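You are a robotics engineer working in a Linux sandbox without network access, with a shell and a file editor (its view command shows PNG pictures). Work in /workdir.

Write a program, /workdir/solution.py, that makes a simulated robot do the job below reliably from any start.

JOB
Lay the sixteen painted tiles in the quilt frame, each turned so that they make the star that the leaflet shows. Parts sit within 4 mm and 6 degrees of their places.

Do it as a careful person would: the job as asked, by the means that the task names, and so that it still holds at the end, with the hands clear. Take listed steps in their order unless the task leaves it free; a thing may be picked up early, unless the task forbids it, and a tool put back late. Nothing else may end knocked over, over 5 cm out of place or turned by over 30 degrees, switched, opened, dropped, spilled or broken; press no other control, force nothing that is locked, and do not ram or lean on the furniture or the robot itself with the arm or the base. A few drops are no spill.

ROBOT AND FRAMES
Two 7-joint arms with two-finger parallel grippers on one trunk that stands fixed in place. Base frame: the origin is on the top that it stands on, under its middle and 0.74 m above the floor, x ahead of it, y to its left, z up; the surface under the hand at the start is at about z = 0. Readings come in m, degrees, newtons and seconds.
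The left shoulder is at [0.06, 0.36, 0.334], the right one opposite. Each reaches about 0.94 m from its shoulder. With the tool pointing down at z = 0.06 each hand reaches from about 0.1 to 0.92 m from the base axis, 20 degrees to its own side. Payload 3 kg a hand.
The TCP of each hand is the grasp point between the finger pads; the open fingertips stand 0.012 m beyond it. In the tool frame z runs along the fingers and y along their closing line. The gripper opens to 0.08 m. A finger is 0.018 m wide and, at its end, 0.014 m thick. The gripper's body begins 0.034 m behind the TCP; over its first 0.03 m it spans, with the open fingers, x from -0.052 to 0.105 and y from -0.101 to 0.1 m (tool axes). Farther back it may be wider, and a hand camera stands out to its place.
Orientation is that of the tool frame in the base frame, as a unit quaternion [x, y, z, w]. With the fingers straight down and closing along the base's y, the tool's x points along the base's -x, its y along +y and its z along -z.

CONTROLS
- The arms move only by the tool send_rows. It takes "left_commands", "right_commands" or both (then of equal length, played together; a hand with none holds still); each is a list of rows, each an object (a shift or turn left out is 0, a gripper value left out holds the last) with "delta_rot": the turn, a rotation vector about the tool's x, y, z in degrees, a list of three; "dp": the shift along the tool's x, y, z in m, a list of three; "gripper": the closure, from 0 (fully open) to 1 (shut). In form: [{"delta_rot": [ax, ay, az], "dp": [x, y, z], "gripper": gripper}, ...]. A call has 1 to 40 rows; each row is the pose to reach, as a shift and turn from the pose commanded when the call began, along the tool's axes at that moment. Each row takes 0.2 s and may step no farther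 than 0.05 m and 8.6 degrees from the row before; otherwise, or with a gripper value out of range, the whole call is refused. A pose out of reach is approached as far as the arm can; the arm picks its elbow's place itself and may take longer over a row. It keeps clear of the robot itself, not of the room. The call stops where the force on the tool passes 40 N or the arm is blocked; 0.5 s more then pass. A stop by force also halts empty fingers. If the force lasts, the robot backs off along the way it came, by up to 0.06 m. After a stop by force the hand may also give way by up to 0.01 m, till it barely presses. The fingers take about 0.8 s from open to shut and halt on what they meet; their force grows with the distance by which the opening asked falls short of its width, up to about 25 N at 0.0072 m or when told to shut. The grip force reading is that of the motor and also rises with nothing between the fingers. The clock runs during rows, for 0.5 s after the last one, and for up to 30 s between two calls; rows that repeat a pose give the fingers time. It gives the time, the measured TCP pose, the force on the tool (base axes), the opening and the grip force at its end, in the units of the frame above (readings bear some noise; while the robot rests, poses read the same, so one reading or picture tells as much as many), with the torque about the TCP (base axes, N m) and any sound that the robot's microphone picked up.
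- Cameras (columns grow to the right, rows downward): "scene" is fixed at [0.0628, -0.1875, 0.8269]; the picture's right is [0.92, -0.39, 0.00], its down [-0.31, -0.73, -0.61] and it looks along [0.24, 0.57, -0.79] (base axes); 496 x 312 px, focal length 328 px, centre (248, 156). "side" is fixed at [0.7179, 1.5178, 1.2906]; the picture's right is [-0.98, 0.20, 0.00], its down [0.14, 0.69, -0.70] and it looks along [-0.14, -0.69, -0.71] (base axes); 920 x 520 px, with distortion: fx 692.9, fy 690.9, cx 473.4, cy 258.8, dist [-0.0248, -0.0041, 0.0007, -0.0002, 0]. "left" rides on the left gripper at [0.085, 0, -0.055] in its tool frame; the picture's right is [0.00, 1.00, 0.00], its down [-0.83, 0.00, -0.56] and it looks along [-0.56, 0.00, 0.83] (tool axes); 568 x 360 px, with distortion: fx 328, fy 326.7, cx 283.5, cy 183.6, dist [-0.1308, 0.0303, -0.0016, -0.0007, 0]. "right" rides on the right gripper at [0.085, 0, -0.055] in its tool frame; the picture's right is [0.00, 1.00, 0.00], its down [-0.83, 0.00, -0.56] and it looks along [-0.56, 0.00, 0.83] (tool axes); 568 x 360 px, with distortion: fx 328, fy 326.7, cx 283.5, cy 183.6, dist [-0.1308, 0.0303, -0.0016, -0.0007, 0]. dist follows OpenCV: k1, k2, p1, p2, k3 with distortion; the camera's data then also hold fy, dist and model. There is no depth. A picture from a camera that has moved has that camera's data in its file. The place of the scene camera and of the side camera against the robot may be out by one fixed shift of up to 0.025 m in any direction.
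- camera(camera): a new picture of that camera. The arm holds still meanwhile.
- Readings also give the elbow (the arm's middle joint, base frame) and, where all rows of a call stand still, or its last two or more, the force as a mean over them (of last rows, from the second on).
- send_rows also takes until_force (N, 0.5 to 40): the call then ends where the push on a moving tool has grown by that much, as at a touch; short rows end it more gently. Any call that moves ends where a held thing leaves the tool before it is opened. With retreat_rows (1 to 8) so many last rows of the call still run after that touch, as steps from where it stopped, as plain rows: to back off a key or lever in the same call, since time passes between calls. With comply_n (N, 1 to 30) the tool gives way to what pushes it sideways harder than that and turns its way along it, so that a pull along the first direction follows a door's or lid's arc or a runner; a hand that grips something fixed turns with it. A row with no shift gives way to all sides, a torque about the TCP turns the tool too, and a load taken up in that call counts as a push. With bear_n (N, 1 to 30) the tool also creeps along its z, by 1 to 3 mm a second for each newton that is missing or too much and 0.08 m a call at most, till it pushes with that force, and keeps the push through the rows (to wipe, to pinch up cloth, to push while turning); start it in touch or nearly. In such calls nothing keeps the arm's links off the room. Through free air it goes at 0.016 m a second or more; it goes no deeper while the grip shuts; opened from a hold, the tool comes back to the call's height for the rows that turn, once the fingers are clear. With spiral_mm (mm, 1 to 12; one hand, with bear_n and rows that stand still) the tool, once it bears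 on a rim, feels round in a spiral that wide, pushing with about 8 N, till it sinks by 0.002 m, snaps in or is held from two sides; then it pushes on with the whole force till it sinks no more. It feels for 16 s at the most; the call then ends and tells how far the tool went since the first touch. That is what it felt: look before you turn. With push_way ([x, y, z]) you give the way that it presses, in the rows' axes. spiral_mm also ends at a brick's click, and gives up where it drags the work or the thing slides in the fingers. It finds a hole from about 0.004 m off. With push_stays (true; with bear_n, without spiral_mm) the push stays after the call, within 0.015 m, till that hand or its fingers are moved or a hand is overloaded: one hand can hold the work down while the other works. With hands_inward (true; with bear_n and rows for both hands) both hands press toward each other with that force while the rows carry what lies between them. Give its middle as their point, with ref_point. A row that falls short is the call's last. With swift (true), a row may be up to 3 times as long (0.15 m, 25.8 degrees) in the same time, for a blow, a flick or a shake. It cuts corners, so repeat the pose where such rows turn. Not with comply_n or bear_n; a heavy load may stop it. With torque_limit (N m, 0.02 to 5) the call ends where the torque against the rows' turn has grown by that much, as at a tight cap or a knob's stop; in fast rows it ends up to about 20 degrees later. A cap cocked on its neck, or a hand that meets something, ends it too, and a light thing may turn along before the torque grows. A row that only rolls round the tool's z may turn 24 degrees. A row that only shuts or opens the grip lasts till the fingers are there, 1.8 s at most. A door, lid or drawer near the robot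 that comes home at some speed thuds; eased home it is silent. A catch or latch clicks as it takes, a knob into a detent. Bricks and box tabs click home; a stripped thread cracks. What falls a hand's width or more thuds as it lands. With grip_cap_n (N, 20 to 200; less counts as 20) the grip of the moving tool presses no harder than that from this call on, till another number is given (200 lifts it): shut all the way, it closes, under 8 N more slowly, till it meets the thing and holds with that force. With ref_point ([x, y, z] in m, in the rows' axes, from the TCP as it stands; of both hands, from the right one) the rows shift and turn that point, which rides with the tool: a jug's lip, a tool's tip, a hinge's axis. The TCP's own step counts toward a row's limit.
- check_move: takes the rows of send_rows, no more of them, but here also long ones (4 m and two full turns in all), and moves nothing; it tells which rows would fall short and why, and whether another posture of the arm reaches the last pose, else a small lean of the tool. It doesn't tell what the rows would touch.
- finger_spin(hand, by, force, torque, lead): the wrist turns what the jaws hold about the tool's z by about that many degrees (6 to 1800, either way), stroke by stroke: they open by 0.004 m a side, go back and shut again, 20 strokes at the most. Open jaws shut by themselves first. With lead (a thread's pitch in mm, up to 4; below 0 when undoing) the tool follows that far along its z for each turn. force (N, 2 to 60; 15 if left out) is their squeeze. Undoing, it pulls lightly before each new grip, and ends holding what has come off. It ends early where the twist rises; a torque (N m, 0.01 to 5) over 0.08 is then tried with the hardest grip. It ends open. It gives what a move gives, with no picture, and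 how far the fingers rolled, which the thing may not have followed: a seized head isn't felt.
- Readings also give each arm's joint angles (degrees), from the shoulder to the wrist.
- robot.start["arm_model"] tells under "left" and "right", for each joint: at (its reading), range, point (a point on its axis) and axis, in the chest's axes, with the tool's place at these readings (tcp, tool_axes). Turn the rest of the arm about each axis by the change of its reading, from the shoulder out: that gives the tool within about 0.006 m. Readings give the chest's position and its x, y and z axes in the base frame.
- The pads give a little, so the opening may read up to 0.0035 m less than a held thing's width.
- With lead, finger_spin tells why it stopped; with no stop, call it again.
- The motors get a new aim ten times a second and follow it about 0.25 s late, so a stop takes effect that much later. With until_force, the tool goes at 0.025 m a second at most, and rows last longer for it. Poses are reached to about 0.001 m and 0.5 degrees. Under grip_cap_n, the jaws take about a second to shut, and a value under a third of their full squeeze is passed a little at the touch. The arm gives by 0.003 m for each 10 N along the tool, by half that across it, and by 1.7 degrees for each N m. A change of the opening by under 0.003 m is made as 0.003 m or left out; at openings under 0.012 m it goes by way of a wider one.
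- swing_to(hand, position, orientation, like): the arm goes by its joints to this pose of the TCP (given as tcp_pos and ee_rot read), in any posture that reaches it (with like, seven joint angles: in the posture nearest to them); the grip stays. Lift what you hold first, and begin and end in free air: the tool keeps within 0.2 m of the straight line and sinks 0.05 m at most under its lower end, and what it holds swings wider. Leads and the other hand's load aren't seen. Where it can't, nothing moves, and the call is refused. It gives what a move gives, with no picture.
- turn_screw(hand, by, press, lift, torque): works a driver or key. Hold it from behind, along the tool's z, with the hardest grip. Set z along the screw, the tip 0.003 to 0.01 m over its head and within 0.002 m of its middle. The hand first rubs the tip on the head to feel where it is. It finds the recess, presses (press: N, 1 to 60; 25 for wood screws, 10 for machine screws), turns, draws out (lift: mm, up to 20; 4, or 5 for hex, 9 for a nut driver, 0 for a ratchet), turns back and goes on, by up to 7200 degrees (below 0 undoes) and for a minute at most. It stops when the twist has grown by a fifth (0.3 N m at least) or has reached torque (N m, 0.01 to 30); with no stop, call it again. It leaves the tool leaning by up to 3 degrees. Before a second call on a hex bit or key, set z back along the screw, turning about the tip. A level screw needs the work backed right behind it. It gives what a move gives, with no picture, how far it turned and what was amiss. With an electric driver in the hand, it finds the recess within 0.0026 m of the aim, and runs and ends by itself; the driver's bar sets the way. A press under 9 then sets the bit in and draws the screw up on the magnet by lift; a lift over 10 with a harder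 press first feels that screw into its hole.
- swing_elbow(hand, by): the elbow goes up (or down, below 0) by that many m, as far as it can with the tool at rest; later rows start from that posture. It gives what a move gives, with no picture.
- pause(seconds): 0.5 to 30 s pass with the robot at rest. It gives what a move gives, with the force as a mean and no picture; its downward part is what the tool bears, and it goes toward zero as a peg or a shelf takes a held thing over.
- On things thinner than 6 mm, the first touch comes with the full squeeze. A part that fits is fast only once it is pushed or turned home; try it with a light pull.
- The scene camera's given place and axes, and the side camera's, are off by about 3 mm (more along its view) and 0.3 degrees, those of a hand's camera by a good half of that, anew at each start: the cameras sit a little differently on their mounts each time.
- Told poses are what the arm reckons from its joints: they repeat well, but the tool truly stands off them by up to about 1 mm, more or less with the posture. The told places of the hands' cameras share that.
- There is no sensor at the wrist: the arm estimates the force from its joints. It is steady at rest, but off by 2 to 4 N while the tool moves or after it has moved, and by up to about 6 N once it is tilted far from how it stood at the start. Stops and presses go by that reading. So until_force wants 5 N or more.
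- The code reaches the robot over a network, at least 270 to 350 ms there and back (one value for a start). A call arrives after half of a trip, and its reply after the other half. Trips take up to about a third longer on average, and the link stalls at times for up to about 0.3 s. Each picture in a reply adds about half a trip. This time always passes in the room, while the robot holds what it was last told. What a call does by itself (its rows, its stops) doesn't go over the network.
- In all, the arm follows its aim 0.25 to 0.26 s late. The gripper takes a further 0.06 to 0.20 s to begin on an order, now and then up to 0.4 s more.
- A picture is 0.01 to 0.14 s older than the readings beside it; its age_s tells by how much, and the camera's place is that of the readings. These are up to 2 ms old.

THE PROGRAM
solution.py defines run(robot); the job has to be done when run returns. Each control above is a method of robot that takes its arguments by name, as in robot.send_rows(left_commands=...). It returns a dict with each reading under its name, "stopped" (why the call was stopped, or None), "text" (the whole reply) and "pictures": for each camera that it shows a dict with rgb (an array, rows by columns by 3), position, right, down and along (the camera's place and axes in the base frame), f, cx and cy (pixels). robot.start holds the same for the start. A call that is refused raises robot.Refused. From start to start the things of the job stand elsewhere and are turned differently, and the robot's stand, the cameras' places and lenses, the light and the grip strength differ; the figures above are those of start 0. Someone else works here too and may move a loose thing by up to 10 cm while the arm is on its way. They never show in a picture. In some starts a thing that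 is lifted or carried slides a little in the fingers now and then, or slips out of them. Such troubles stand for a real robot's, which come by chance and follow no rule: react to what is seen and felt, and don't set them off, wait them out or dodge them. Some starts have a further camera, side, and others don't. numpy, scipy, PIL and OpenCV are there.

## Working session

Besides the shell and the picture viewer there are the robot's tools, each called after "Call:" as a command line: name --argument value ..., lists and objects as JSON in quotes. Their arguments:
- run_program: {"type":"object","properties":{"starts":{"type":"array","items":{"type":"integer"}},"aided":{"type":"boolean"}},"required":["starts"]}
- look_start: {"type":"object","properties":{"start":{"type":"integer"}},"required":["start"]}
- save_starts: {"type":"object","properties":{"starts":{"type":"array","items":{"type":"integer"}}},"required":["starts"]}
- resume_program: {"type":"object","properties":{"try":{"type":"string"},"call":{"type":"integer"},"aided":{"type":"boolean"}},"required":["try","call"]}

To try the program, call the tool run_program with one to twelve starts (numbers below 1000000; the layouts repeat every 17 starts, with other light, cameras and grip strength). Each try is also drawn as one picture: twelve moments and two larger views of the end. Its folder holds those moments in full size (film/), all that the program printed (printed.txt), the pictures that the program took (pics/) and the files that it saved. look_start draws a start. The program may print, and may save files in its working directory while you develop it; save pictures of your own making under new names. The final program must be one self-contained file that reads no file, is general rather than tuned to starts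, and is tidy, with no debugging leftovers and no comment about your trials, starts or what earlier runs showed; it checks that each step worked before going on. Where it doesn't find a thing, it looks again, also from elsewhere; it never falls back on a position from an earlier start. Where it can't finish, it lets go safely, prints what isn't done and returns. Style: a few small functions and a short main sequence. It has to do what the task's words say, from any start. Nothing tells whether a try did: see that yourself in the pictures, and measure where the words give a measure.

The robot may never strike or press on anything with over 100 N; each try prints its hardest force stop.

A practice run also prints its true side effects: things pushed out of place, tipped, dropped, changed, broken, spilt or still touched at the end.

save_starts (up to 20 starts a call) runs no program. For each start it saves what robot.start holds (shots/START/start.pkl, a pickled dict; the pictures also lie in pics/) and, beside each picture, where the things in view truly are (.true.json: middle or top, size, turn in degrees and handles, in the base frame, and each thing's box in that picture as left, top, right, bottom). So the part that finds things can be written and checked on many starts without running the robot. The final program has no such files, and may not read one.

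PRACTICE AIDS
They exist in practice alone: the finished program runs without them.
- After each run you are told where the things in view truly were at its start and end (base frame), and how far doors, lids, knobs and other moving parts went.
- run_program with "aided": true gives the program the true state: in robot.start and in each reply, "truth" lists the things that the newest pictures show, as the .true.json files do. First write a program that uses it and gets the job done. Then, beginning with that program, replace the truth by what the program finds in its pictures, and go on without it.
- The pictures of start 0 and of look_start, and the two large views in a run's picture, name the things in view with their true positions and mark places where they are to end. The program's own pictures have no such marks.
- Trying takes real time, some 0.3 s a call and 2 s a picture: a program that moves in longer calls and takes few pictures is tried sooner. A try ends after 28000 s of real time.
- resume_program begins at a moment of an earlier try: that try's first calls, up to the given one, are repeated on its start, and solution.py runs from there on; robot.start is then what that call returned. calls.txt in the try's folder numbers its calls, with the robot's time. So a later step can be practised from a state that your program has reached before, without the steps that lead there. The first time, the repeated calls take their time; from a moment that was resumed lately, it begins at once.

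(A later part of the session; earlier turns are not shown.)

```bash
cd /workdir && cat src/e_bench.py src/f_job.py
```

```text
# ---------------------------------------------------------------- what stands on the table

BODY = np.vstack([grid(np.linspace(-0.036, 0.036, 4), np.linspace(-0.106, 0.106, 9), [0.03, 0.11]),
                  grid([0.056], [-0.05, -0.017, 0.017, 0.05], [0.03, 0.11]),
                  grid([-0.11, -0.085, -0.06], [-0.03, 0, 0.03], [0.03, 0.09]),
                  grid([-0.06, 0.06], [-0.06, 0.06], [0.16, 0.22, 0.28])])


def outside_box(points, at, half, depth):
    """How far points are outside a square box that hangs below a pose."""
    local = apply(np.linalg.inv(at), points)
    return (np.abs(local + [0, 0, depth / 2]) - [half, half, depth / 2]).max(-1)


class Bench:
    """What was last seen of the frame, the leaflet and the tiles."""

    def __init__(self, frame, leaflet, feet):
        self.frame, self.middle, self.leaflet, self.feet = frame, frame, leaflet, feet
        self.loose, self.laid, self.tried = [], {}, []

    def place(self, index):
        """The pose that a tile of the star is to have."""
        row, column = divmod(index, 4)
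        return self.frame @ pose((1.5 - row) * PITCH, (1.5 - column) * PITCH, LAID - RIM, STAR[index][1] * 90 * DEG)

    def ways_round(self, index):
        """All poses in which a tile looks as it should in its place."""
        return quarter_turns(self.place(index))[:4 if STAR[index][0] == "teal" else 1]

    def miss(self, index, at):
        """How far and by what angle a tile is off a place."""
        turns = [abs(values_of(relative(way, at))[3]) for way in self.ways_round(index)]
        return apart(at, self.place(index)), min(turns)

    def on_frame(self, tile):
        return np.abs(relative(self.frame, tile.at)[:2, 3]).max() < RIM_OUT + 0.012

    def tries(self, at, angle=np.pi):
        """How often a hand has already gone for something with about this pose."""
        return sum(apart(at, other) < 0.025 and angle_between(at, other) <= angle for other in self.tried)

    def space(self, at, but=None):
        """The gap, seen from above, between a tile in each of many poses and the nearest other tile."""
        points = apply(at, np.vstack([outline(SIDE / 2, 5)[0], corners(pose())[::2]]))
        gaps = [np.abs(apply(np.linalg.inv(levelled(t.at)), points)[..., :2]).max(-1).min(-1) - SIDE / 2
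                for t in self.loose + list(self.laid.values()) if t is not but]
        return np.min(gaps + [np.ones(len(at))], axis=0)

    def note(self, view):
        """Bring the loose tiles up to date with a picture, and give those that it shows."""
        hidden = np.zeros(view.open.shape, bool)
        panels = [apply(self.leaflet, on_sheet(corner + grid([0, 0.055], [0, 0.052])))
                  for corner in grid(np.arange(-0.22, 0.2, 0.055), np.arange(0, 0.3, 0.052))]
        for body in panels + [corners(tile.at)[::2] for tile in self.laid.values()]:
            if ((body - view.camera[:3, 3]) @ view.camera[:3, 2]).min() > 0.02:
                hidden |= view.cover(body, 2)
        shown = []
        for new in find_tiles(view, hidden, self.frame):
            old = min((t for t in self.loose if t.colour == new.colour), key=lambda t: apart(t.at, new.at), default=None)
            if any(np.linalg.norm((t.at - new.at)[:3, 3]) < 0.014 for t in self.laid.values()):
                continue
            if old is None or apart(old.at, new.at) > 0.035:
                self.loose.append(old := new)
            elif new.doubt < 1.4 * old.doubt or apart(old.at, new.at) > old.doubt + new.doubt:
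                old.at, old.doubt = new.at, new.doubt
            shown.append(old)
        for tile in [t for t in self.loose if t not in shown and view.pixel_size(t.at) < 0.0013]:
            covered, in_sight = view.read(view.project(corners(tile.at, 0.004)), hidden)
            if in_sight.all() and (self.on_frame(tile) or not covered.any()):
                self.loose.remove(tile)
        log('  note', len(shown), 'shown', len(self.loose), 'loose', len(self.laid), 'laid')  # DEBUG
        return shown

    def room(self, hands, width, but=None):
        """The least gap between the hand, in one or many poses, and anything else."""
        points = apply(np.asarray(hands), np.vstack([BODY, *fingers(width)])).reshape(-1, 3)
        low = np.vstack([points[points[:, 2] < 0.07], [0, 0, 1]])
        x, y, z = apply(np.linalg.inv(self.leaflet), points).T
        ridge = SHEET_LONG * np.cos(SHEET_SLOPE)
        over_sheet = z * np.cos(SHEET_SLOPE) + (np.abs(x - ridge) - ridge) * np.sin(SHEET_SLOPE)
        within_rim = RIM_IN - np.abs(apply(np.linalg.inv(self.frame), low)[:, :2]).max(1)
        gaps = [low[:, 2], np.maximum(over_sheet, np.abs(y) - SHEET_HALF) - 0.012,
                np.maximum(outside_box(low, self.frame, RIM_OUT, RIM), within_rim)]
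        gaps += [outside_box(low, t.at, SIDE / 2, 0.05) for t in self.loose + list(self.laid.values()) if t is not but]
        gaps += [np.linalg.norm(points[:, :2] - foot[:2, 3], axis=1) - 0.05 for foot in self.feet]
        return min(gap.min() for gap in gaps)


def in_range(arm, hands):
    """A quick guess whether the arm's length and its wrist allow these poses."""
    wrists = apply(np.asarray(hands), np.array([[0, 0, 0.2]]))[:, 0, :2]
    out = np.linalg.norm(wrists - arm.foot[:2, 3], axis=1)
    return 0.21 < out.min() and out.max() < 0.83 and max(abs(arm.twist(at)) for at in hands) < 155 * DEG


def route(arm, bench, goal, then=()):
    """Stops on a clear way that the arm can go to a pose (and on from there), or None."""
    if not in_range(arm, [goal, *then]):
        return None
    here, direct = arm.at, arm.path([goal])
    halfway, top = direct[(len(direct) - 1) // 2], max(here[2, 3], goal[2, 3])
    ways = [[], [height(here, top), height(goal, top)]]
    ways += [[pose(far * np.cos(way), far * np.sin(way)) @ height(halfway, top)]
             for far in (0.07, 0.14) for way in np.arange(8) * 45 * DEG]
    ways += [[height(here, max(z, top)), height(goal, max(z, top))] for z in (0.15, 0.24, HIGH)]
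    need = min(0.004, bench.room([here, goal], arm.width) - 0.001)
    clear = (way + [goal] for way in ways if bench.room(path := arm.path(way + [goal], 0.02), arm.width) > need
             and in_range(arm, path[len(path) // 5:]))
    return next((way for way in islice(clear, 3) if arm.reaches(way + list(then))), None)


def travel(arm, bench, goals, step=0.04):
    """Go to the first of some poses that is clear and in reach."""
    for goal in goals:
        way = bench.room(goal, arm.width) > 0 and route(arm, bench, goal)
        if way:
            if not arm.go(*way, step=step):
                raise Trouble(f"the {arm.name} arm was stopped: {arm.reply['stopped']}")
            return goal
    raise Trouble(f"the {arm.name} arm has no way to go")



# ---------------------------------------------------------------- looking round

def resting_pose(arm):
    return arm.foot @ pose(yaw=(75 if arm.name == "left" else 20) * DEG) @ pose(0.38, 0, HIGH)


def find_bench(left, right):
    """Raise both hands over everything and look for the frame and the leaflet."""
    for arm in (left, right):
        arm.go(height(arm.at, HIGH))
    right.go(resting_pose(right))
    for bearing, lean in product((-5, 25, -35, 55), (0, 20, -15)):
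        lookout = left.foot @ pose(yaw=bearing * DEG)
        left.go(lookout @ pose(0.33, 0, HIGH, lean=lean * DEG))
        frame = find_frame(left.look(), lookout @ pose(0.48), 0.26)
        if frame is None:
            continue
        for facing in sorted(quarter_turns(frame), key=lambda at: abs(left.twist(at)))[:3]:
            left.go(height(facing, HIGH) @ pose(lean=-12 * DEG))
            leaflet = find_leaflet(left.look(), facing)
            if leaflet is not None:
                return Bench(facing, leaflet, [left.foot, right.foot, pose()])
    raise Trouble("the frame or the leaflet was not found")


def views_from(arm, bench, lookouts):
    """Pictures from those of some poses that the arm can get to."""
    for lookout in lookouts:
        try:
            travel(arm, bench, [lookout])
        except Trouble:
            continue
        yield arm.look()


def calibrate(arm, bench):
    """Find how the camera truly sits on the hand by looking at the frame from several sides."""
    if arm.name == "left":
        plan = [(-90, -0.02, 0.17, 0), (-90, 0.03, 0.09, 0), (90, 0.03, 0.09, 0), (90, -0.02, 0.17, 0),
                (0, 0.02, 0.13, 22), (0, 0.03, 0.08, 0), (0, -0.04, 0.16, 0)]
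    else:
        plan = [(90, -0.13, 0.2, 0), (55, -0.11, 0.14, 0), (120, -0.1, 0.14, 0), (90, -0.2, 0.12, -10)]
    for _ in range(3):
        lookouts = [bench.frame @ pose(yaw=yaw * DEG) @ pose(x, 0, z, lean=lean * DEG) for yaw, x, z, lean in plan]
        views = list(views_from(arm, bench, lookouts))
        frame = find_frame(views[-1], bench.frame, 0.12) if len(views) > 1 else None
        if frame is not None:
            bench.frame, fit = frame, fit_mount(views, frame)
            if fit is not None:
                (arm.mount_error, bench.frame), arm.calibrated = fit, True
                return


def survey(arm, bench, wide=False):
    """Look all round the frame until sixteen tiles are known; wide, also from farther out."""
    lookouts = [bench.middle @ pose(0, 0, 0.25, yaw * DEG) for yaw in (-140, -90, 75, 105)]
    lookouts += [arm.foot @ pose(yaw=bearing * DEG) @ pose(out, 0, 0.3, yaw * DEG) for bearing, out, yaw in
                 [(50, 0.4, -150), (10, 0.42, -180), (-40, 0.4, -130), (-55, 0.42, 0), (-10, 0.4, -30),
                  (10, 0.55, 0), (35, 0.5, 0), (65, 0.35, 0)]]
    arm.grip(0.08)
    for view in views_from(arm, bench, lookouts[::-1] if wide else lookouts):
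        bench.note(view)
        known = [t.colour for t in bench.loose + list(bench.laid.values()) if t.doubt < 0.02]
        if not wide and sorted(known) == sorted(colour for colour, _ in STAR):
            break
    for t in bench.loose: log('   ', t.colour, fmt(t.at), round(t.doubt, 4))  # DEBUG


def look_down(arm, bench):
    """Rise and see what lies below the hand."""
    arm.go(height(arm.at, max(CARRY, arm.at[2, 3])), step=0.02)
    arm.grip(0.08)
    above = height(arm.at, 0.22)
    for view in islice(views_from(arm, bench, [levelled(above), above, height(above, 0.14)]), 1):
        bench.note(view)


def view_frame(arm, bench):
    """Find where the frame is now, and give a picture of all of it."""
    for back, up in [(0.04, 0.16), (0.06, 0.28), (0.04, 0.16), (0.02, 0.2), (0.04, 0.17)]:
        travel(arm, bench, [bench.frame @ pose(yaw=yaw * DEG) @ pose(-back, 0, up) for yaw in (0, -90, 90)])
        view = arm.look()
        frame = find_frame(view, bench.frame, 0.14)
        if frame is not None:
            moved, bench.frame = apart(frame, bench.frame), frame
            log(' frame', fmt(frame))  # DEBUG
            if moved < 0.015 and up <= 0.2:
                return view
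    raise Trouble("the frame is not to be seen")


def inspect(arm, bench):
    """Look at the frame: where it is, which places are rightly filled and what else lies about."""
    view = view_frame(arm, bench)
    bench.laid = {}
    for index, (colour, _) in enumerate(STAR):
        place = bench.place(index)
        free, sure = fit_tile(view, colour, place)
        if sure > SURE:
            flat = fit_tile(view, colour, height(levelled(free), LAID), LOOSE * [1, 1, 0, 1, 0, 0])[0]
            off, turn = bench.miss(index, flat)
            log('   cell', index, '%.2f' % sure, fmt(relative(bench.frame @ pose(*relative(bench.frame, place)[:3, 3]), flat @ pose(yaw=-STAR[index][1] * 90 * DEG))), 'tilt %.1f dz %.1f' % (tilt_of(free) / DEG, (free[2, 3] - LAID) * 1000))  # DEBUG
            if off < 0.003 and turn < 4 * DEG and tilt_of(free) < 4 * DEG and abs(free[2, 3] - LAID) < 0.005:
                bench.laid[index] = Tile(colour, flat, 0.001)
    bench.loose = [tile for tile in bench.loose if not bench.on_frame(tile)]
    bench.note(view)


# ---------------------------------------------------------------- handling tiles

def laying_poses(arm, bench, index, held):
    """The hand's poses that put a tile, held so, in its place, the easiest first."""
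    hands = [way @ np.linalg.inv(held) for way in bench.ways_round(index)]
    return sorted((at for at in hands if in_range(arm, [at]) and tilt_of(at) < 25 * DEG
                   and bench.room(pose(z=0.0095) @ at, AJAR) > 0.001), key=lambda at: abs(arm.twist(at)))


def grips(arm, bench, tile, index):
    """Clear ways to take a tile as (cost, hand's pose, opening), the best first.

    To be laid, it is taken by its very top, so that the fingers stay above its neighbours."""
    found, others = [], copy(bench)
    others.loose = [t for t in bench.loose if t is not tile]
    for side, lean, upright in product(quarter_turns(tile.at), (0, 12, -12, 22, -22, 32, -32, 40), (0, 0.6)):
        roll = -upright * np.arcsin(side[2, 1])
        slant = pose(roll=roll) @ pose(lean=lean * DEG) @ pose(z=TIP)
        hand = side @ pose(z=-SHALLOW) @ slant
        if upright and abs(roll) < 4 * DEG or not in_range(arm, [hand]):
            continue
        direct = index is not None and arm.name == "left" and not lean and not upright and \
            laying_poses(arm, others, index, relative(hand, tile.at))
        depths = [np.clip(tile.at[2, 3] - MAT - 0.002, SHALLOW, DEEP)] * (not direct) + [SHALLOW, SHALLOW - 0.0012]
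        for depth, opening in product(depths, (OPEN, AJAR + 0.002)):
            hand = side @ pose(z=-depth) @ slant
            gap = others.room([hand @ pose(z=up) for up in (0, 0.01, 0.03, 0.05)], opening)
            if gap > 0.0007:
                twist = max(abs(arm.twist(at)) for at in [hand] + (direct or [])[:1]) / (100 * DEG)
                there = apart(arm.at, hover(hand)) < 0.03 and angle_between(arm.at, hand) < 8 * DEG
                cost = (twist ** 4 + 3 * (not direct) + abs(lean) / 8 + 5 * upright + (opening < OPEN)
                        + (gap < 0.003) + (depth < SHALLOW) + 2 * bench.tries(hand, 10 * DEG) - there)
                found.append((cost, hand, opening))
                break
    return sorted(found, key=lambda grip: grip[0])


def hover(hand):
    return pose(z=0.02) @ hand @ pose(z=0.035)


def plan_grip(arm, bench, tile, index):
    """The best grip on a tile that the arm can get to, as (way, hand's pose, opening)."""
    for _, hand, opening in grips(arm, bench, tile, index)[:20]:
        way = route(arm, bench, hover(hand), [hand @ pose(z=0.015), hand])
        if way:
            return way, hand, opening
    raise OutOfReach(f"the {arm.name} hand cannot get at a {tile.colour} tile")


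def approach(arm, bench, tile, index):
    """Hover over a tile until a close look bears out where it lies; gives the hand's pose and opening for it."""
    for looks in range(5):
        way, hand, opening = plan_grip(arm, bench, tile, index)
        if looks and tile.doubt < 0.005 and apart(arm.at, hover(hand)) < 0.015 and angle_between(arm.at, hand) < 10 * DEG:
            return hand, opening
        if looks > 1:
            bench.tried.append(hand)
        arm.grip(OPEN)
        if not arm.go(*way):
            raise Trouble("the arm was stopped on its way to a tile")
        if tile not in bench.note(arm.look()):
            bench.loose = [t for t in bench.loose if t is not tile]
            bench.tried.append(hand)
            raise Trouble(f"a {tile.colour} tile is no longer where it was")
        log(' tile', tile.colour, fmt(tile.at), round(tile.doubt, 4))  # DEBUG
    raise Trouble("a tile could not be made out")


def take(arm, bench, tile, index):
    """Close the fingers on a tile and give its pose in the hand."""
    hand, opening = approach(arm, bench, tile, index)
    arm.grip(opening)
    arm.go(hand @ pose(z=0.02))
    if arm.creep(hand) < 0.002:
        arm.grip(0)
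        if arm.holds:
            bench.loose.remove(tile)
            bench.tried = [at for at in bench.tried if apart(at, hand) > 0.025]
            return relative(arm.at, tile.at)
        arm.grip(min(0.08, max(opening, arm.width + 0.008)))
    bench.tried.append(hand)
    arm.go(arm.at @ pose(z=0.015), hover(hand))
    raise Trouble("the fingers did not get hold of a tile")


def in_hand(arm, view, colour, held):
    """The pose in the hand of the tile that the fingers hold."""
    seen, sure = fit_held(view, colour, held)
    log(' held', fmt(seen), 'was', fmt(held), '%.2f' % sure)  # DEBUG
    if not arm.holds or sure < (0.5 if np.linalg.norm((seen - held)[::2, 3]) < 0.0025 else 0.8):
        raise Trouble("a tile has slid in the fingers")
    view.open &= ~view.cover(corners(view.hand @ seen), 4)
    return seen


def line_up(arm, bench, index, held):
    """Bring the held tile over its place; gives the hand's pose that lays it, from one picture of tile and frame."""
    for _ in range(3):
        travel(arm, bench, [height(at, CARRY) for at in laying_poses(arm, bench, index, held)], 0.03)
        view = arm.look()
        held = in_hand(arm, view, STAR[index][0], held)
        frame, support = fit_frame(view, bench.frame, (0.003, 0.001), (0.001, 0.001, 0.0004, 0.2 * DEG))
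        log(' frame low', fmt(relative(bench.frame, frame)), support)  # DEBUG
        hands = laying_poses(arm, bench, index, held)
        if hands and support.sum() >= 4 and apart(frame, bench.frame) < 0.003:
            return frame @ relative(bench.frame, min(hands, key=lambda at: angle_between(arm.at, at)))
        inspect(arm, bench)
    raise Trouble("a tile could not be lined up with its place")


def lay(arm, bench, index, held):
    """Lower the held tile a little off its neighbours, slide it into line above the rim, sink it and let go."""
    hand = line_up(arm, bench, index, held)
    shifts = poses(grid(*[np.arange(-0.006, 0.0061, 0.0005)] * 2, [0], [0], [0], [0]))
    merit = np.minimum(bench.space(shifts @ bench.place(index)), 0.0035) - 0.1 * np.linalg.norm(shifts[:, :2, 3], axis=1)
    aside = shifts[merit.argmax()] @ hand
    low = next((z for z in np.arange(0.001, 0.01, 0.0005) if bench.room(pose(z=z) @ hand, AJAR) > 0.001), 0.01)
    level = max(low, RIM - FLOOR + 0.002)
    if not arm.go(pose(z=THICK + 0.008) @ aside, step=0.015):
        raise Trouble("the arm was stopped over the frame")
    if arm.creep(pose(z=level) @ aside) > 0.002 or not arm.holds:
        raise Trouble("a tile did not go down beside its neighbours")
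    for _ in range(3):
        if apart(arm.at, hand) > 0.0006:
            arm.creep(pose(z=level) @ hand)
    if not arm.holds or arm.creep(pose(z=low) @ hand) + low > level:
        raise Trouble("a tile did not go down into the frame")
    log(' release', index, 'low %.1f' % (low * 1000), fmt(relative(bench.frame, arm.at @ np.linalg.inv(hand) @ bench.place(index)) @ np.linalg.inv(pose(*relative(bench.frame, bench.place(index))[:3, 3], 0) @ pose(yaw=STAR[index][1] * 90 * DEG))), np.round((arm.at - hand)[:3, 3] @ bench.frame[:3, :3] * 1000, 1))  # DEBUG
    arm.grip(AJAR)
    arm.go(height(arm.at, CARRY), step=0.02)


def free_spots(arm, bench):
    """Free spots on the mat beside the frame that the left hand reaches well, the best first."""
    spots = bench.middle @ poses(grid(np.arange(-0.06, 0.07, 0.02), np.arange(-0.32, 0.33, 0.02),
                                      [MAT + THICK - RIM], [0], [0], [0]))
    space = np.minimum(bench.space(spots), np.abs(relative(bench.frame, spots)[:, :2, 3]).max(1) - RIM_OUT - SIDE / 2)
    merits = [min(gap, 0.045) - 0.05 * apart(spot, arm.at) for spot, gap in zip(spots, space)]
    return [spots[k] for k in np.argsort(merits)[::-1] if space[k] > 0.015 and 0.31 < apart(spots[k], bench.feet[0]) < 0.7]


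def set_down(arm, bench, colour, held):
    """Put the held tile flat on a free spot, or failing that on whatever is below it."""
    arm.go(height(arm.at, max(CARRY, arm.at[2, 3])), step=0.02)
    yaw = values_of(arm.at @ held)[3]
    hands = (pose(*spot[:3, 3], yaw + turn * DEG) @ np.linalg.inv(held)
             for spot, turn in product(free_spots(arm, bench), (0, 45, -45, 90, -90, 135, -135, 180)))
    ways = (route(arm, bench, height(hand, CARRY), [hand]) for hand in hands if bench.room(hand, OPEN) > 0.003)
    way = next(filter(None, ways), [arm.at])
    arm.go(*way, step=0.03)
    if not arm.holds:
        raise Trouble("a tile slipped out of the fingers")
    arm.creep(pose(z=MAT + THICK - (arm.at @ held)[2, 3]) @ arm.at)
    bench.loose.append(Tile(colour, arm.at @ held, 0.01))
    arm.grip(OPEN)
    arm.go(arm.at @ pose(z=0.015), hover(arm.at))


def bring(arm, bench, tile, index):
    """Take a tile to its place, or, where the grip that it allows will not do for that, to a better spot."""
    held = take(arm, bench, tile, index)
    try:
        if not arm.go(pose(z=0.005) @ arm.at @ pose(z=0.008), height(arm.at, max(CARRY, arm.at[2, 3] + 0.025)), step=0.02):
            raise Trouble("a tile did not come up")
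        if arm.name == "left" and index is not None and tilt_of(held) < 4 * DEG and laying_poses(arm, bench, index, held):
            lay(arm, bench, index, held)
    finally:
        if arm.holds:
            set_down(arm, bench, tile.colour, held)


def hand_across(left, right, bench, tile):
    """Let the right arm fetch a tile that lies too near the left arm's foot."""
    travel(left, bench, [resting_pose(left)])
    try:
        if not right.calibrated:
            calibrate(right, bench)
        bring(right, bench, tile, None)
    except Trouble:
        look_down(right, bench)
        raise
    finally:
        travel(right, bench, [resting_pose(right)])


def slide(arm, bench, tile, goal):
    """Press lightly on a tile with the shut fingers and draw it to another pose."""
    log('SLIDE', tile.colour, fmt(tile.at), fmt(goal))  # DEBUG
    bench.tried.append(tile.at)
    arm.grip(0)
    hands = sorted(quarter_turns(levelled(tile.at) @ pose(z=TIP + 0.016)), key=lambda at: abs(arm.twist(at)))
    hand = travel(arm, bench, hands) @ pose(z=-0.016)
    arm.creep(pose(z=-0.004) @ hand)
    sunk = min(arm.at[2, 3], goal[2, 3] + TIP - 0.001)
    arm.go(height(goal @ relative(levelled(tile.at), hand), sunk), step=0.002, until_force=2 * TOUCH)
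    arm.go(height(arm.at, CARRY), step=0.02)


def fill(left, right, bench, index):
    """Do the next thing towards filling a place."""
    colour = STAR[index][0]
    for tile in bench.loose:
        off, turn = bench.miss(index, tile.at)
        if tile.colour == colour and off < 0.01 and turn < 20 * DEG and bench.tries(tile.at) % 4 < 3:
            return slide(left, bench, tile, min(bench.ways_round(index), key=lambda at: angle_between(at, tile.at)))
    tiles = [t for t in bench.loose if bench.on_frame(t)] or [t for t in bench.loose if t.colour == colour]
    if not tiles:
        return survey(left, bench)
    tile = min(tiles, key=lambda t: 2 * bench.tries(t.at) + 5 * apart(t.at, bench.frame) + 50 * t.doubt
               + 40 * max(0, 0.3 - apart(t.at, left.foot)) + min([grip[0] for grip in grips(left, bench, t, index)] + [12]))
    log('PLACE', index, tile.colour, fmt(tile.at), 'r %.3f' % apart(tile.at, left.foot))  # DEBUG
    try:
        bring(left, bench, tile, index if tile.colour == colour else None)
    except OutOfReach:
        bench.tried.append(tile.at)
        log('ACROSS')  # DEBUG
        hand_across(left, right, bench, tile)


def run(robot):
    left, right = Arm(robot, "left"), Arm(robot, "right")
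    bench = find_bench(left, right)
    calibrate(left, bench)
    survey(left, bench)
    for _ in range(36):
        try:
            inspect(left, bench)
            missing = [index for index in range(len(STAR)) if index not in bench.laid]
            if not missing:
                break
            fill(left, right, bench, missing[0])
        except Trouble as trouble:
            log('TROUBLE', trouble)  # DEBUG
            look_down(left, bench)
    travel(left, bench, [resting_pose(left)])
    print(f"{len(bench.laid)} of {len(STAR)} tiles are laid.")
```

```bash
cd /workdir && cat dev/off.py dev/show.py dev/brief.py tmp/g.py tmp/t.py tmp/f.py; ls runs | tail -30; nproc; free -g; df -h /workdir | tail -1
```

```text
import sys,os,glob; sys.path.insert(0,'/workdir/dev')
import lib
from lib import *
lib.log=print
class A: pass
def load(d):
    S=[]
    with open(d+'/shots.pkl','rb') as f:
        while True:
            try: s=pickle.load(f)
            except EOFError: break
            S.append(s)
    return S
def view(s,err=None):
    a=A(); a.mount=s['mount']; a.mount_error=s['mount_error'] if err is None else err; a.width=s['width']
    return View({**s['pic'],'rgb':cv2.imdecode(s['pic']['rgb'],-1)},a)
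def draw(v,things=(),scale=1,gamma=.7,txt=''):
    im=np.uint8(255*(v.picture['rgb'][...,::-1]/255.)**gamma); im=cv2.resize(im,None,fx=scale,fy=scale,interpolation=cv2.INTER_CUBIC)
    for at,h,c in things:
        q=(v.project(apply(at,np.array([[h,-h,0],[h,h,0],[-h,h,0],[-h,-h,0],[h,-h,0]]+([[-h,h,0]] if h<.05 else []))))+.5)*scale-.5
        cv2.polylines(im,[np.int32(q*16)],False,c,1,cv2.LINE_AA,4)
    im=im[::-1,::-1].copy(); cv2.putText(im,txt,(4,im.shape[0]-6),0,.6,(0,255,0),2)
    return im
def sheet(I,n,f='/workdir/tmp/a.png'):
    I=list(I)+[I[0]*0]*(-len(I)%n); cv2.imwrite(f,np.vstack([np.hstack(I[k:k+n]) for k in range(0,len(I),n)]))
def versus(colour,at,truth):
    c=apply(at,np.array([[0,0,-.008]]))[0]
    i=min([i for i in range(16) if STAR[i][0]==colour],key=lambda i:np.linalg.norm(c-truth[i]['centre'])); t=truth[i]
    return i,(c-t['centre'])*1000,wrap(np.arctan2(at[1,0],at[0,0])/DEG-t['yaw'],90 if colour=='teal' else 360),tilt_of(at)/DEG-t['tilt']
from off import *
I=[];S=None
for a in sys.argv[1:]:
    if not a.isdigit(): d=glob.glob('/workdir/runs/'+a)[0]; S=load(d); continue
    I.append(draw(view(S[int(a)]),txt=d.split('start')[-1]+': '+a+' '+S[int(a)]['tag']))
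sheet(I,min(3,len(I)))
import sys,glob,re
for d in sorted(glob.glob('/workdir/runs/'+sys.argv[1])):
    out=[];look=0
    for l in open(d+'/log.txt'):
        l=l.strip()
        if l.startswith('look'): look=l.split()[1]
        elif l.startswith('PLACE'): out.append('P'+l.split()[1])
        elif l.startswith('release'): out[-1]+='+'
        elif l.startswith('SLIDE'): out.append('slide@'+look)
        elif l.startswith('ACROSS'): out.append('across')
        elif l.startswith('TROUBLE'): out.append('<%s @%s>'%(' '.join(l.split()[-4:]),look))
        elif l.split(' ')[0].isupper(): out.append(l.split()[0].lower()+'@'+look)
    print(d.split('/')[-1],' '.join(out))
import sys; sys.path.insert(0,'dev')
from off import *
import re
for d in sorted(glob.glob('runs/'+sys.argv[1])):
    S=load(d); L=open(d+'/log.txt').read().split('\n'); print(d)
    pend=None
    for n,l in enumerate(L):
        if l.startswith(' frame low'): low=l[11:]
        if l.startswith('  go'): go=l
        if l.startswith(' release'): pend=(int(l.split()[1]),l.split()[3],l[l.index('['):],low,float(go.split('|')[1].split()[0]),re.findall(r'\[[^]]*\]',go)[1])
        m=re.match(r'  look (\d+) view_frame',l)
        if m and pend:
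            k=int(m[1]); x,y,_,yaw=[float(v) for v in re.findall(r'-?[\d.]+',L[n+1])[:4]]
            F=pose(x/1000,y/1000,0,yaw*DEG); i=pend[0]; r,c=divmod(i,4); nom=np.array([1.5-r,1.5-c])*PITCH
            P=np.array([apply(np.linalg.inv(F),np.array([t['centre']]))[0] for t in S[k]['truth']])
            j=np.linalg.norm(P[:,:2]-nom,axis=1).argmin()
            cell=[q for q in L[n+2:n+18] if q.startswith('   cell %d '%i)]
            print('  ',i,'hand %4.0f'%(wrap(pend[4]-yaw,360)),'low',pend[1],'rel',pend[2],'F',pend[5],'flow',pend[3].split('|')[0],'true',np.round((P[j,:2]-nom)*1000,1),'seen',cell[0].split('(')[1].split(' 0.0 |')[0] if cell else '')
            pend=None
print(S[k]['truth'][0])
import sys; sys.path.insert(0,'dev')
from off import *
lib.log=lambda *a:0
bad=[];n=0
for d in sorted(glob.glob('runs/005*')):
    S=load(d); V=[view(s) for s in S[:11]]
    frame=find_frame(V[0],pose(.5,.36,0,-45*DEG),.25); leaf=find_leaflet(V[1],frame)
    err,frame=fit_mount(V[6:11],frame)
    VR=[view(s) for s in S if s['name']=='right'][:3]
    errR,fr=fit_mount(VR,frame)
    E={'near':[],'far':[],'right':[]}
    for k,s in enumerate(S):
        v=view(s,err if s['name']=='left' else errR)
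        hid=np.zeros(v.open.shape,bool)
        for a in grid(np.arange(-.22,.2,.055),np.arange(0,.3,.05)):
            P=apply(leaf,on_sheet(a+grid([0,.055],[0,.05])))
            if ((P-v.camera[:3,3])@v.camera[:3,2]).min()>.02: hid|=v.cover(P,2)
        found=set();n+=1
        for t in find_tiles(v,hid,frame):
            j,dp,dy,dt=versus(t.colour,t.at,s['truth'])
            grp='right' if s['name']=='right' else 'near' if v.pixel_size(t.at)<.00055 else 'far'
            if np.abs(dp).max()<30: found.add(j)
            if np.abs(dp).max()>(4 if grp=='near' else 12) or abs(dy)>5 or abs(dt)>6: print('   off',d[-2:],k,j,grp,np.round([*dp,dy,dt,t.sure],2),'%.2f'%(v.pixel_size(t.at)*328)); bad.append((v,t.at,t.at,f'{d[-2:]} {k} {j} {t.colour} {t.sure:.2f}'))
            else: E[grp].append([*dp,dy,dt,t.sure])
        for i,t in enumerate(s['truth']):
            at=pose(*np.add(t['centre'],[0,0,.008]),t['yaw']*DEG)
            if v.read(v.project(corners(at)))[1].all() and v.pixel_size(at)<.002 and i not in found: print('   miss',d[-2:],k,i); bad.append((v,at,None,f'{d[-2:]} {k} {i} miss'))
    for g in E: print('  ',g,len(E[g]),np.round(np.mean(E[g],0),2),np.round(np.std(E[g],0),2),np.round(np.min(E[g],0)[-1],2))
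print(n)
I=[]
for v,at,f,txt in bad[:32]:
    sc=min(4,v.pixel_size(at)/.0004); im=draw(v,[(f,.02,(0,255,0))] if f is not None else [],sc); q=(np.array([568,360])-v.project(at[:3,3]))*sc
    im=cv2.getRectSubPix(im,(200,200),tuple(map(float,q))); cv2.putText(im,txt,(2,14),0,.5,(0,255,0),1); I.append(im)
sheet(I,8)
import sys; sys.path.insert(0,'dev')
from off import *
import re
I=[]
for d,sel in (('runs/007_start0',(3,5)),('runs/007_start3',(1,2,5,7))):
    S=load(d); L=open(d+'/log.txt').read().split('\n')
    for n,l in enumerate(L):
        if l.startswith('PLACE'): i=int(l.split()[1])
        if l.startswith(' frame ('): x,y,_,yaw=[float(v) for v in re.findall(r'-?[\d.]+',l)[:4]]; F=pose(x/1000,y/1000,RIM,yaw*DEG)
        m=re.match(r'  look (\d+) line_up',l)
        if m and i in sel:
            v=view(S[int(m[1])]); v.open &= ~v.cover(corners(v.hand @ pose(z=-.0065)), 4)
            f,su=fit_frame(v,F,(0.003, 0.001), (0.001, 0.001, 0.0004, 0.2 * DEG)); e=rim_edges(v,f,.001)
            im=draw(v,[(f,RIM_OUT,(0,255,0))][:0],1,.55)[::-1,::-1].copy()
            for q,r in zip(e[1],misfit(v,f,e)): cv2.circle(im,tuple(np.int32(q+.5)),2,(255,0,255) if abs(r)<1 else (0,255,255),-1)
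            im=im[::-1,::-1].copy(); cv2.putText(im,d[-1]+' '+str(i)+fmt(relative(F,f)),(4,350),0,.5,(0,255,0),1); I.append(im)
sheet(I,3)
002_start0
003_start0
005_start11
005_start12
005_start15
005_start2
005_start3
005_start7
006_start0
007_start0
007_start11
007_start12
007_start2
007_start3
007_start7
008_start0
008_start12
009_start0
009_start12
009_start2
009_start3
010_start11
2
               total        used        free      shared  buff/cache   available
Mem:               3           0           3           0           0           3
Swap:              0           0           0
/dev/vda        252G  2.3G   79G   3% /
```

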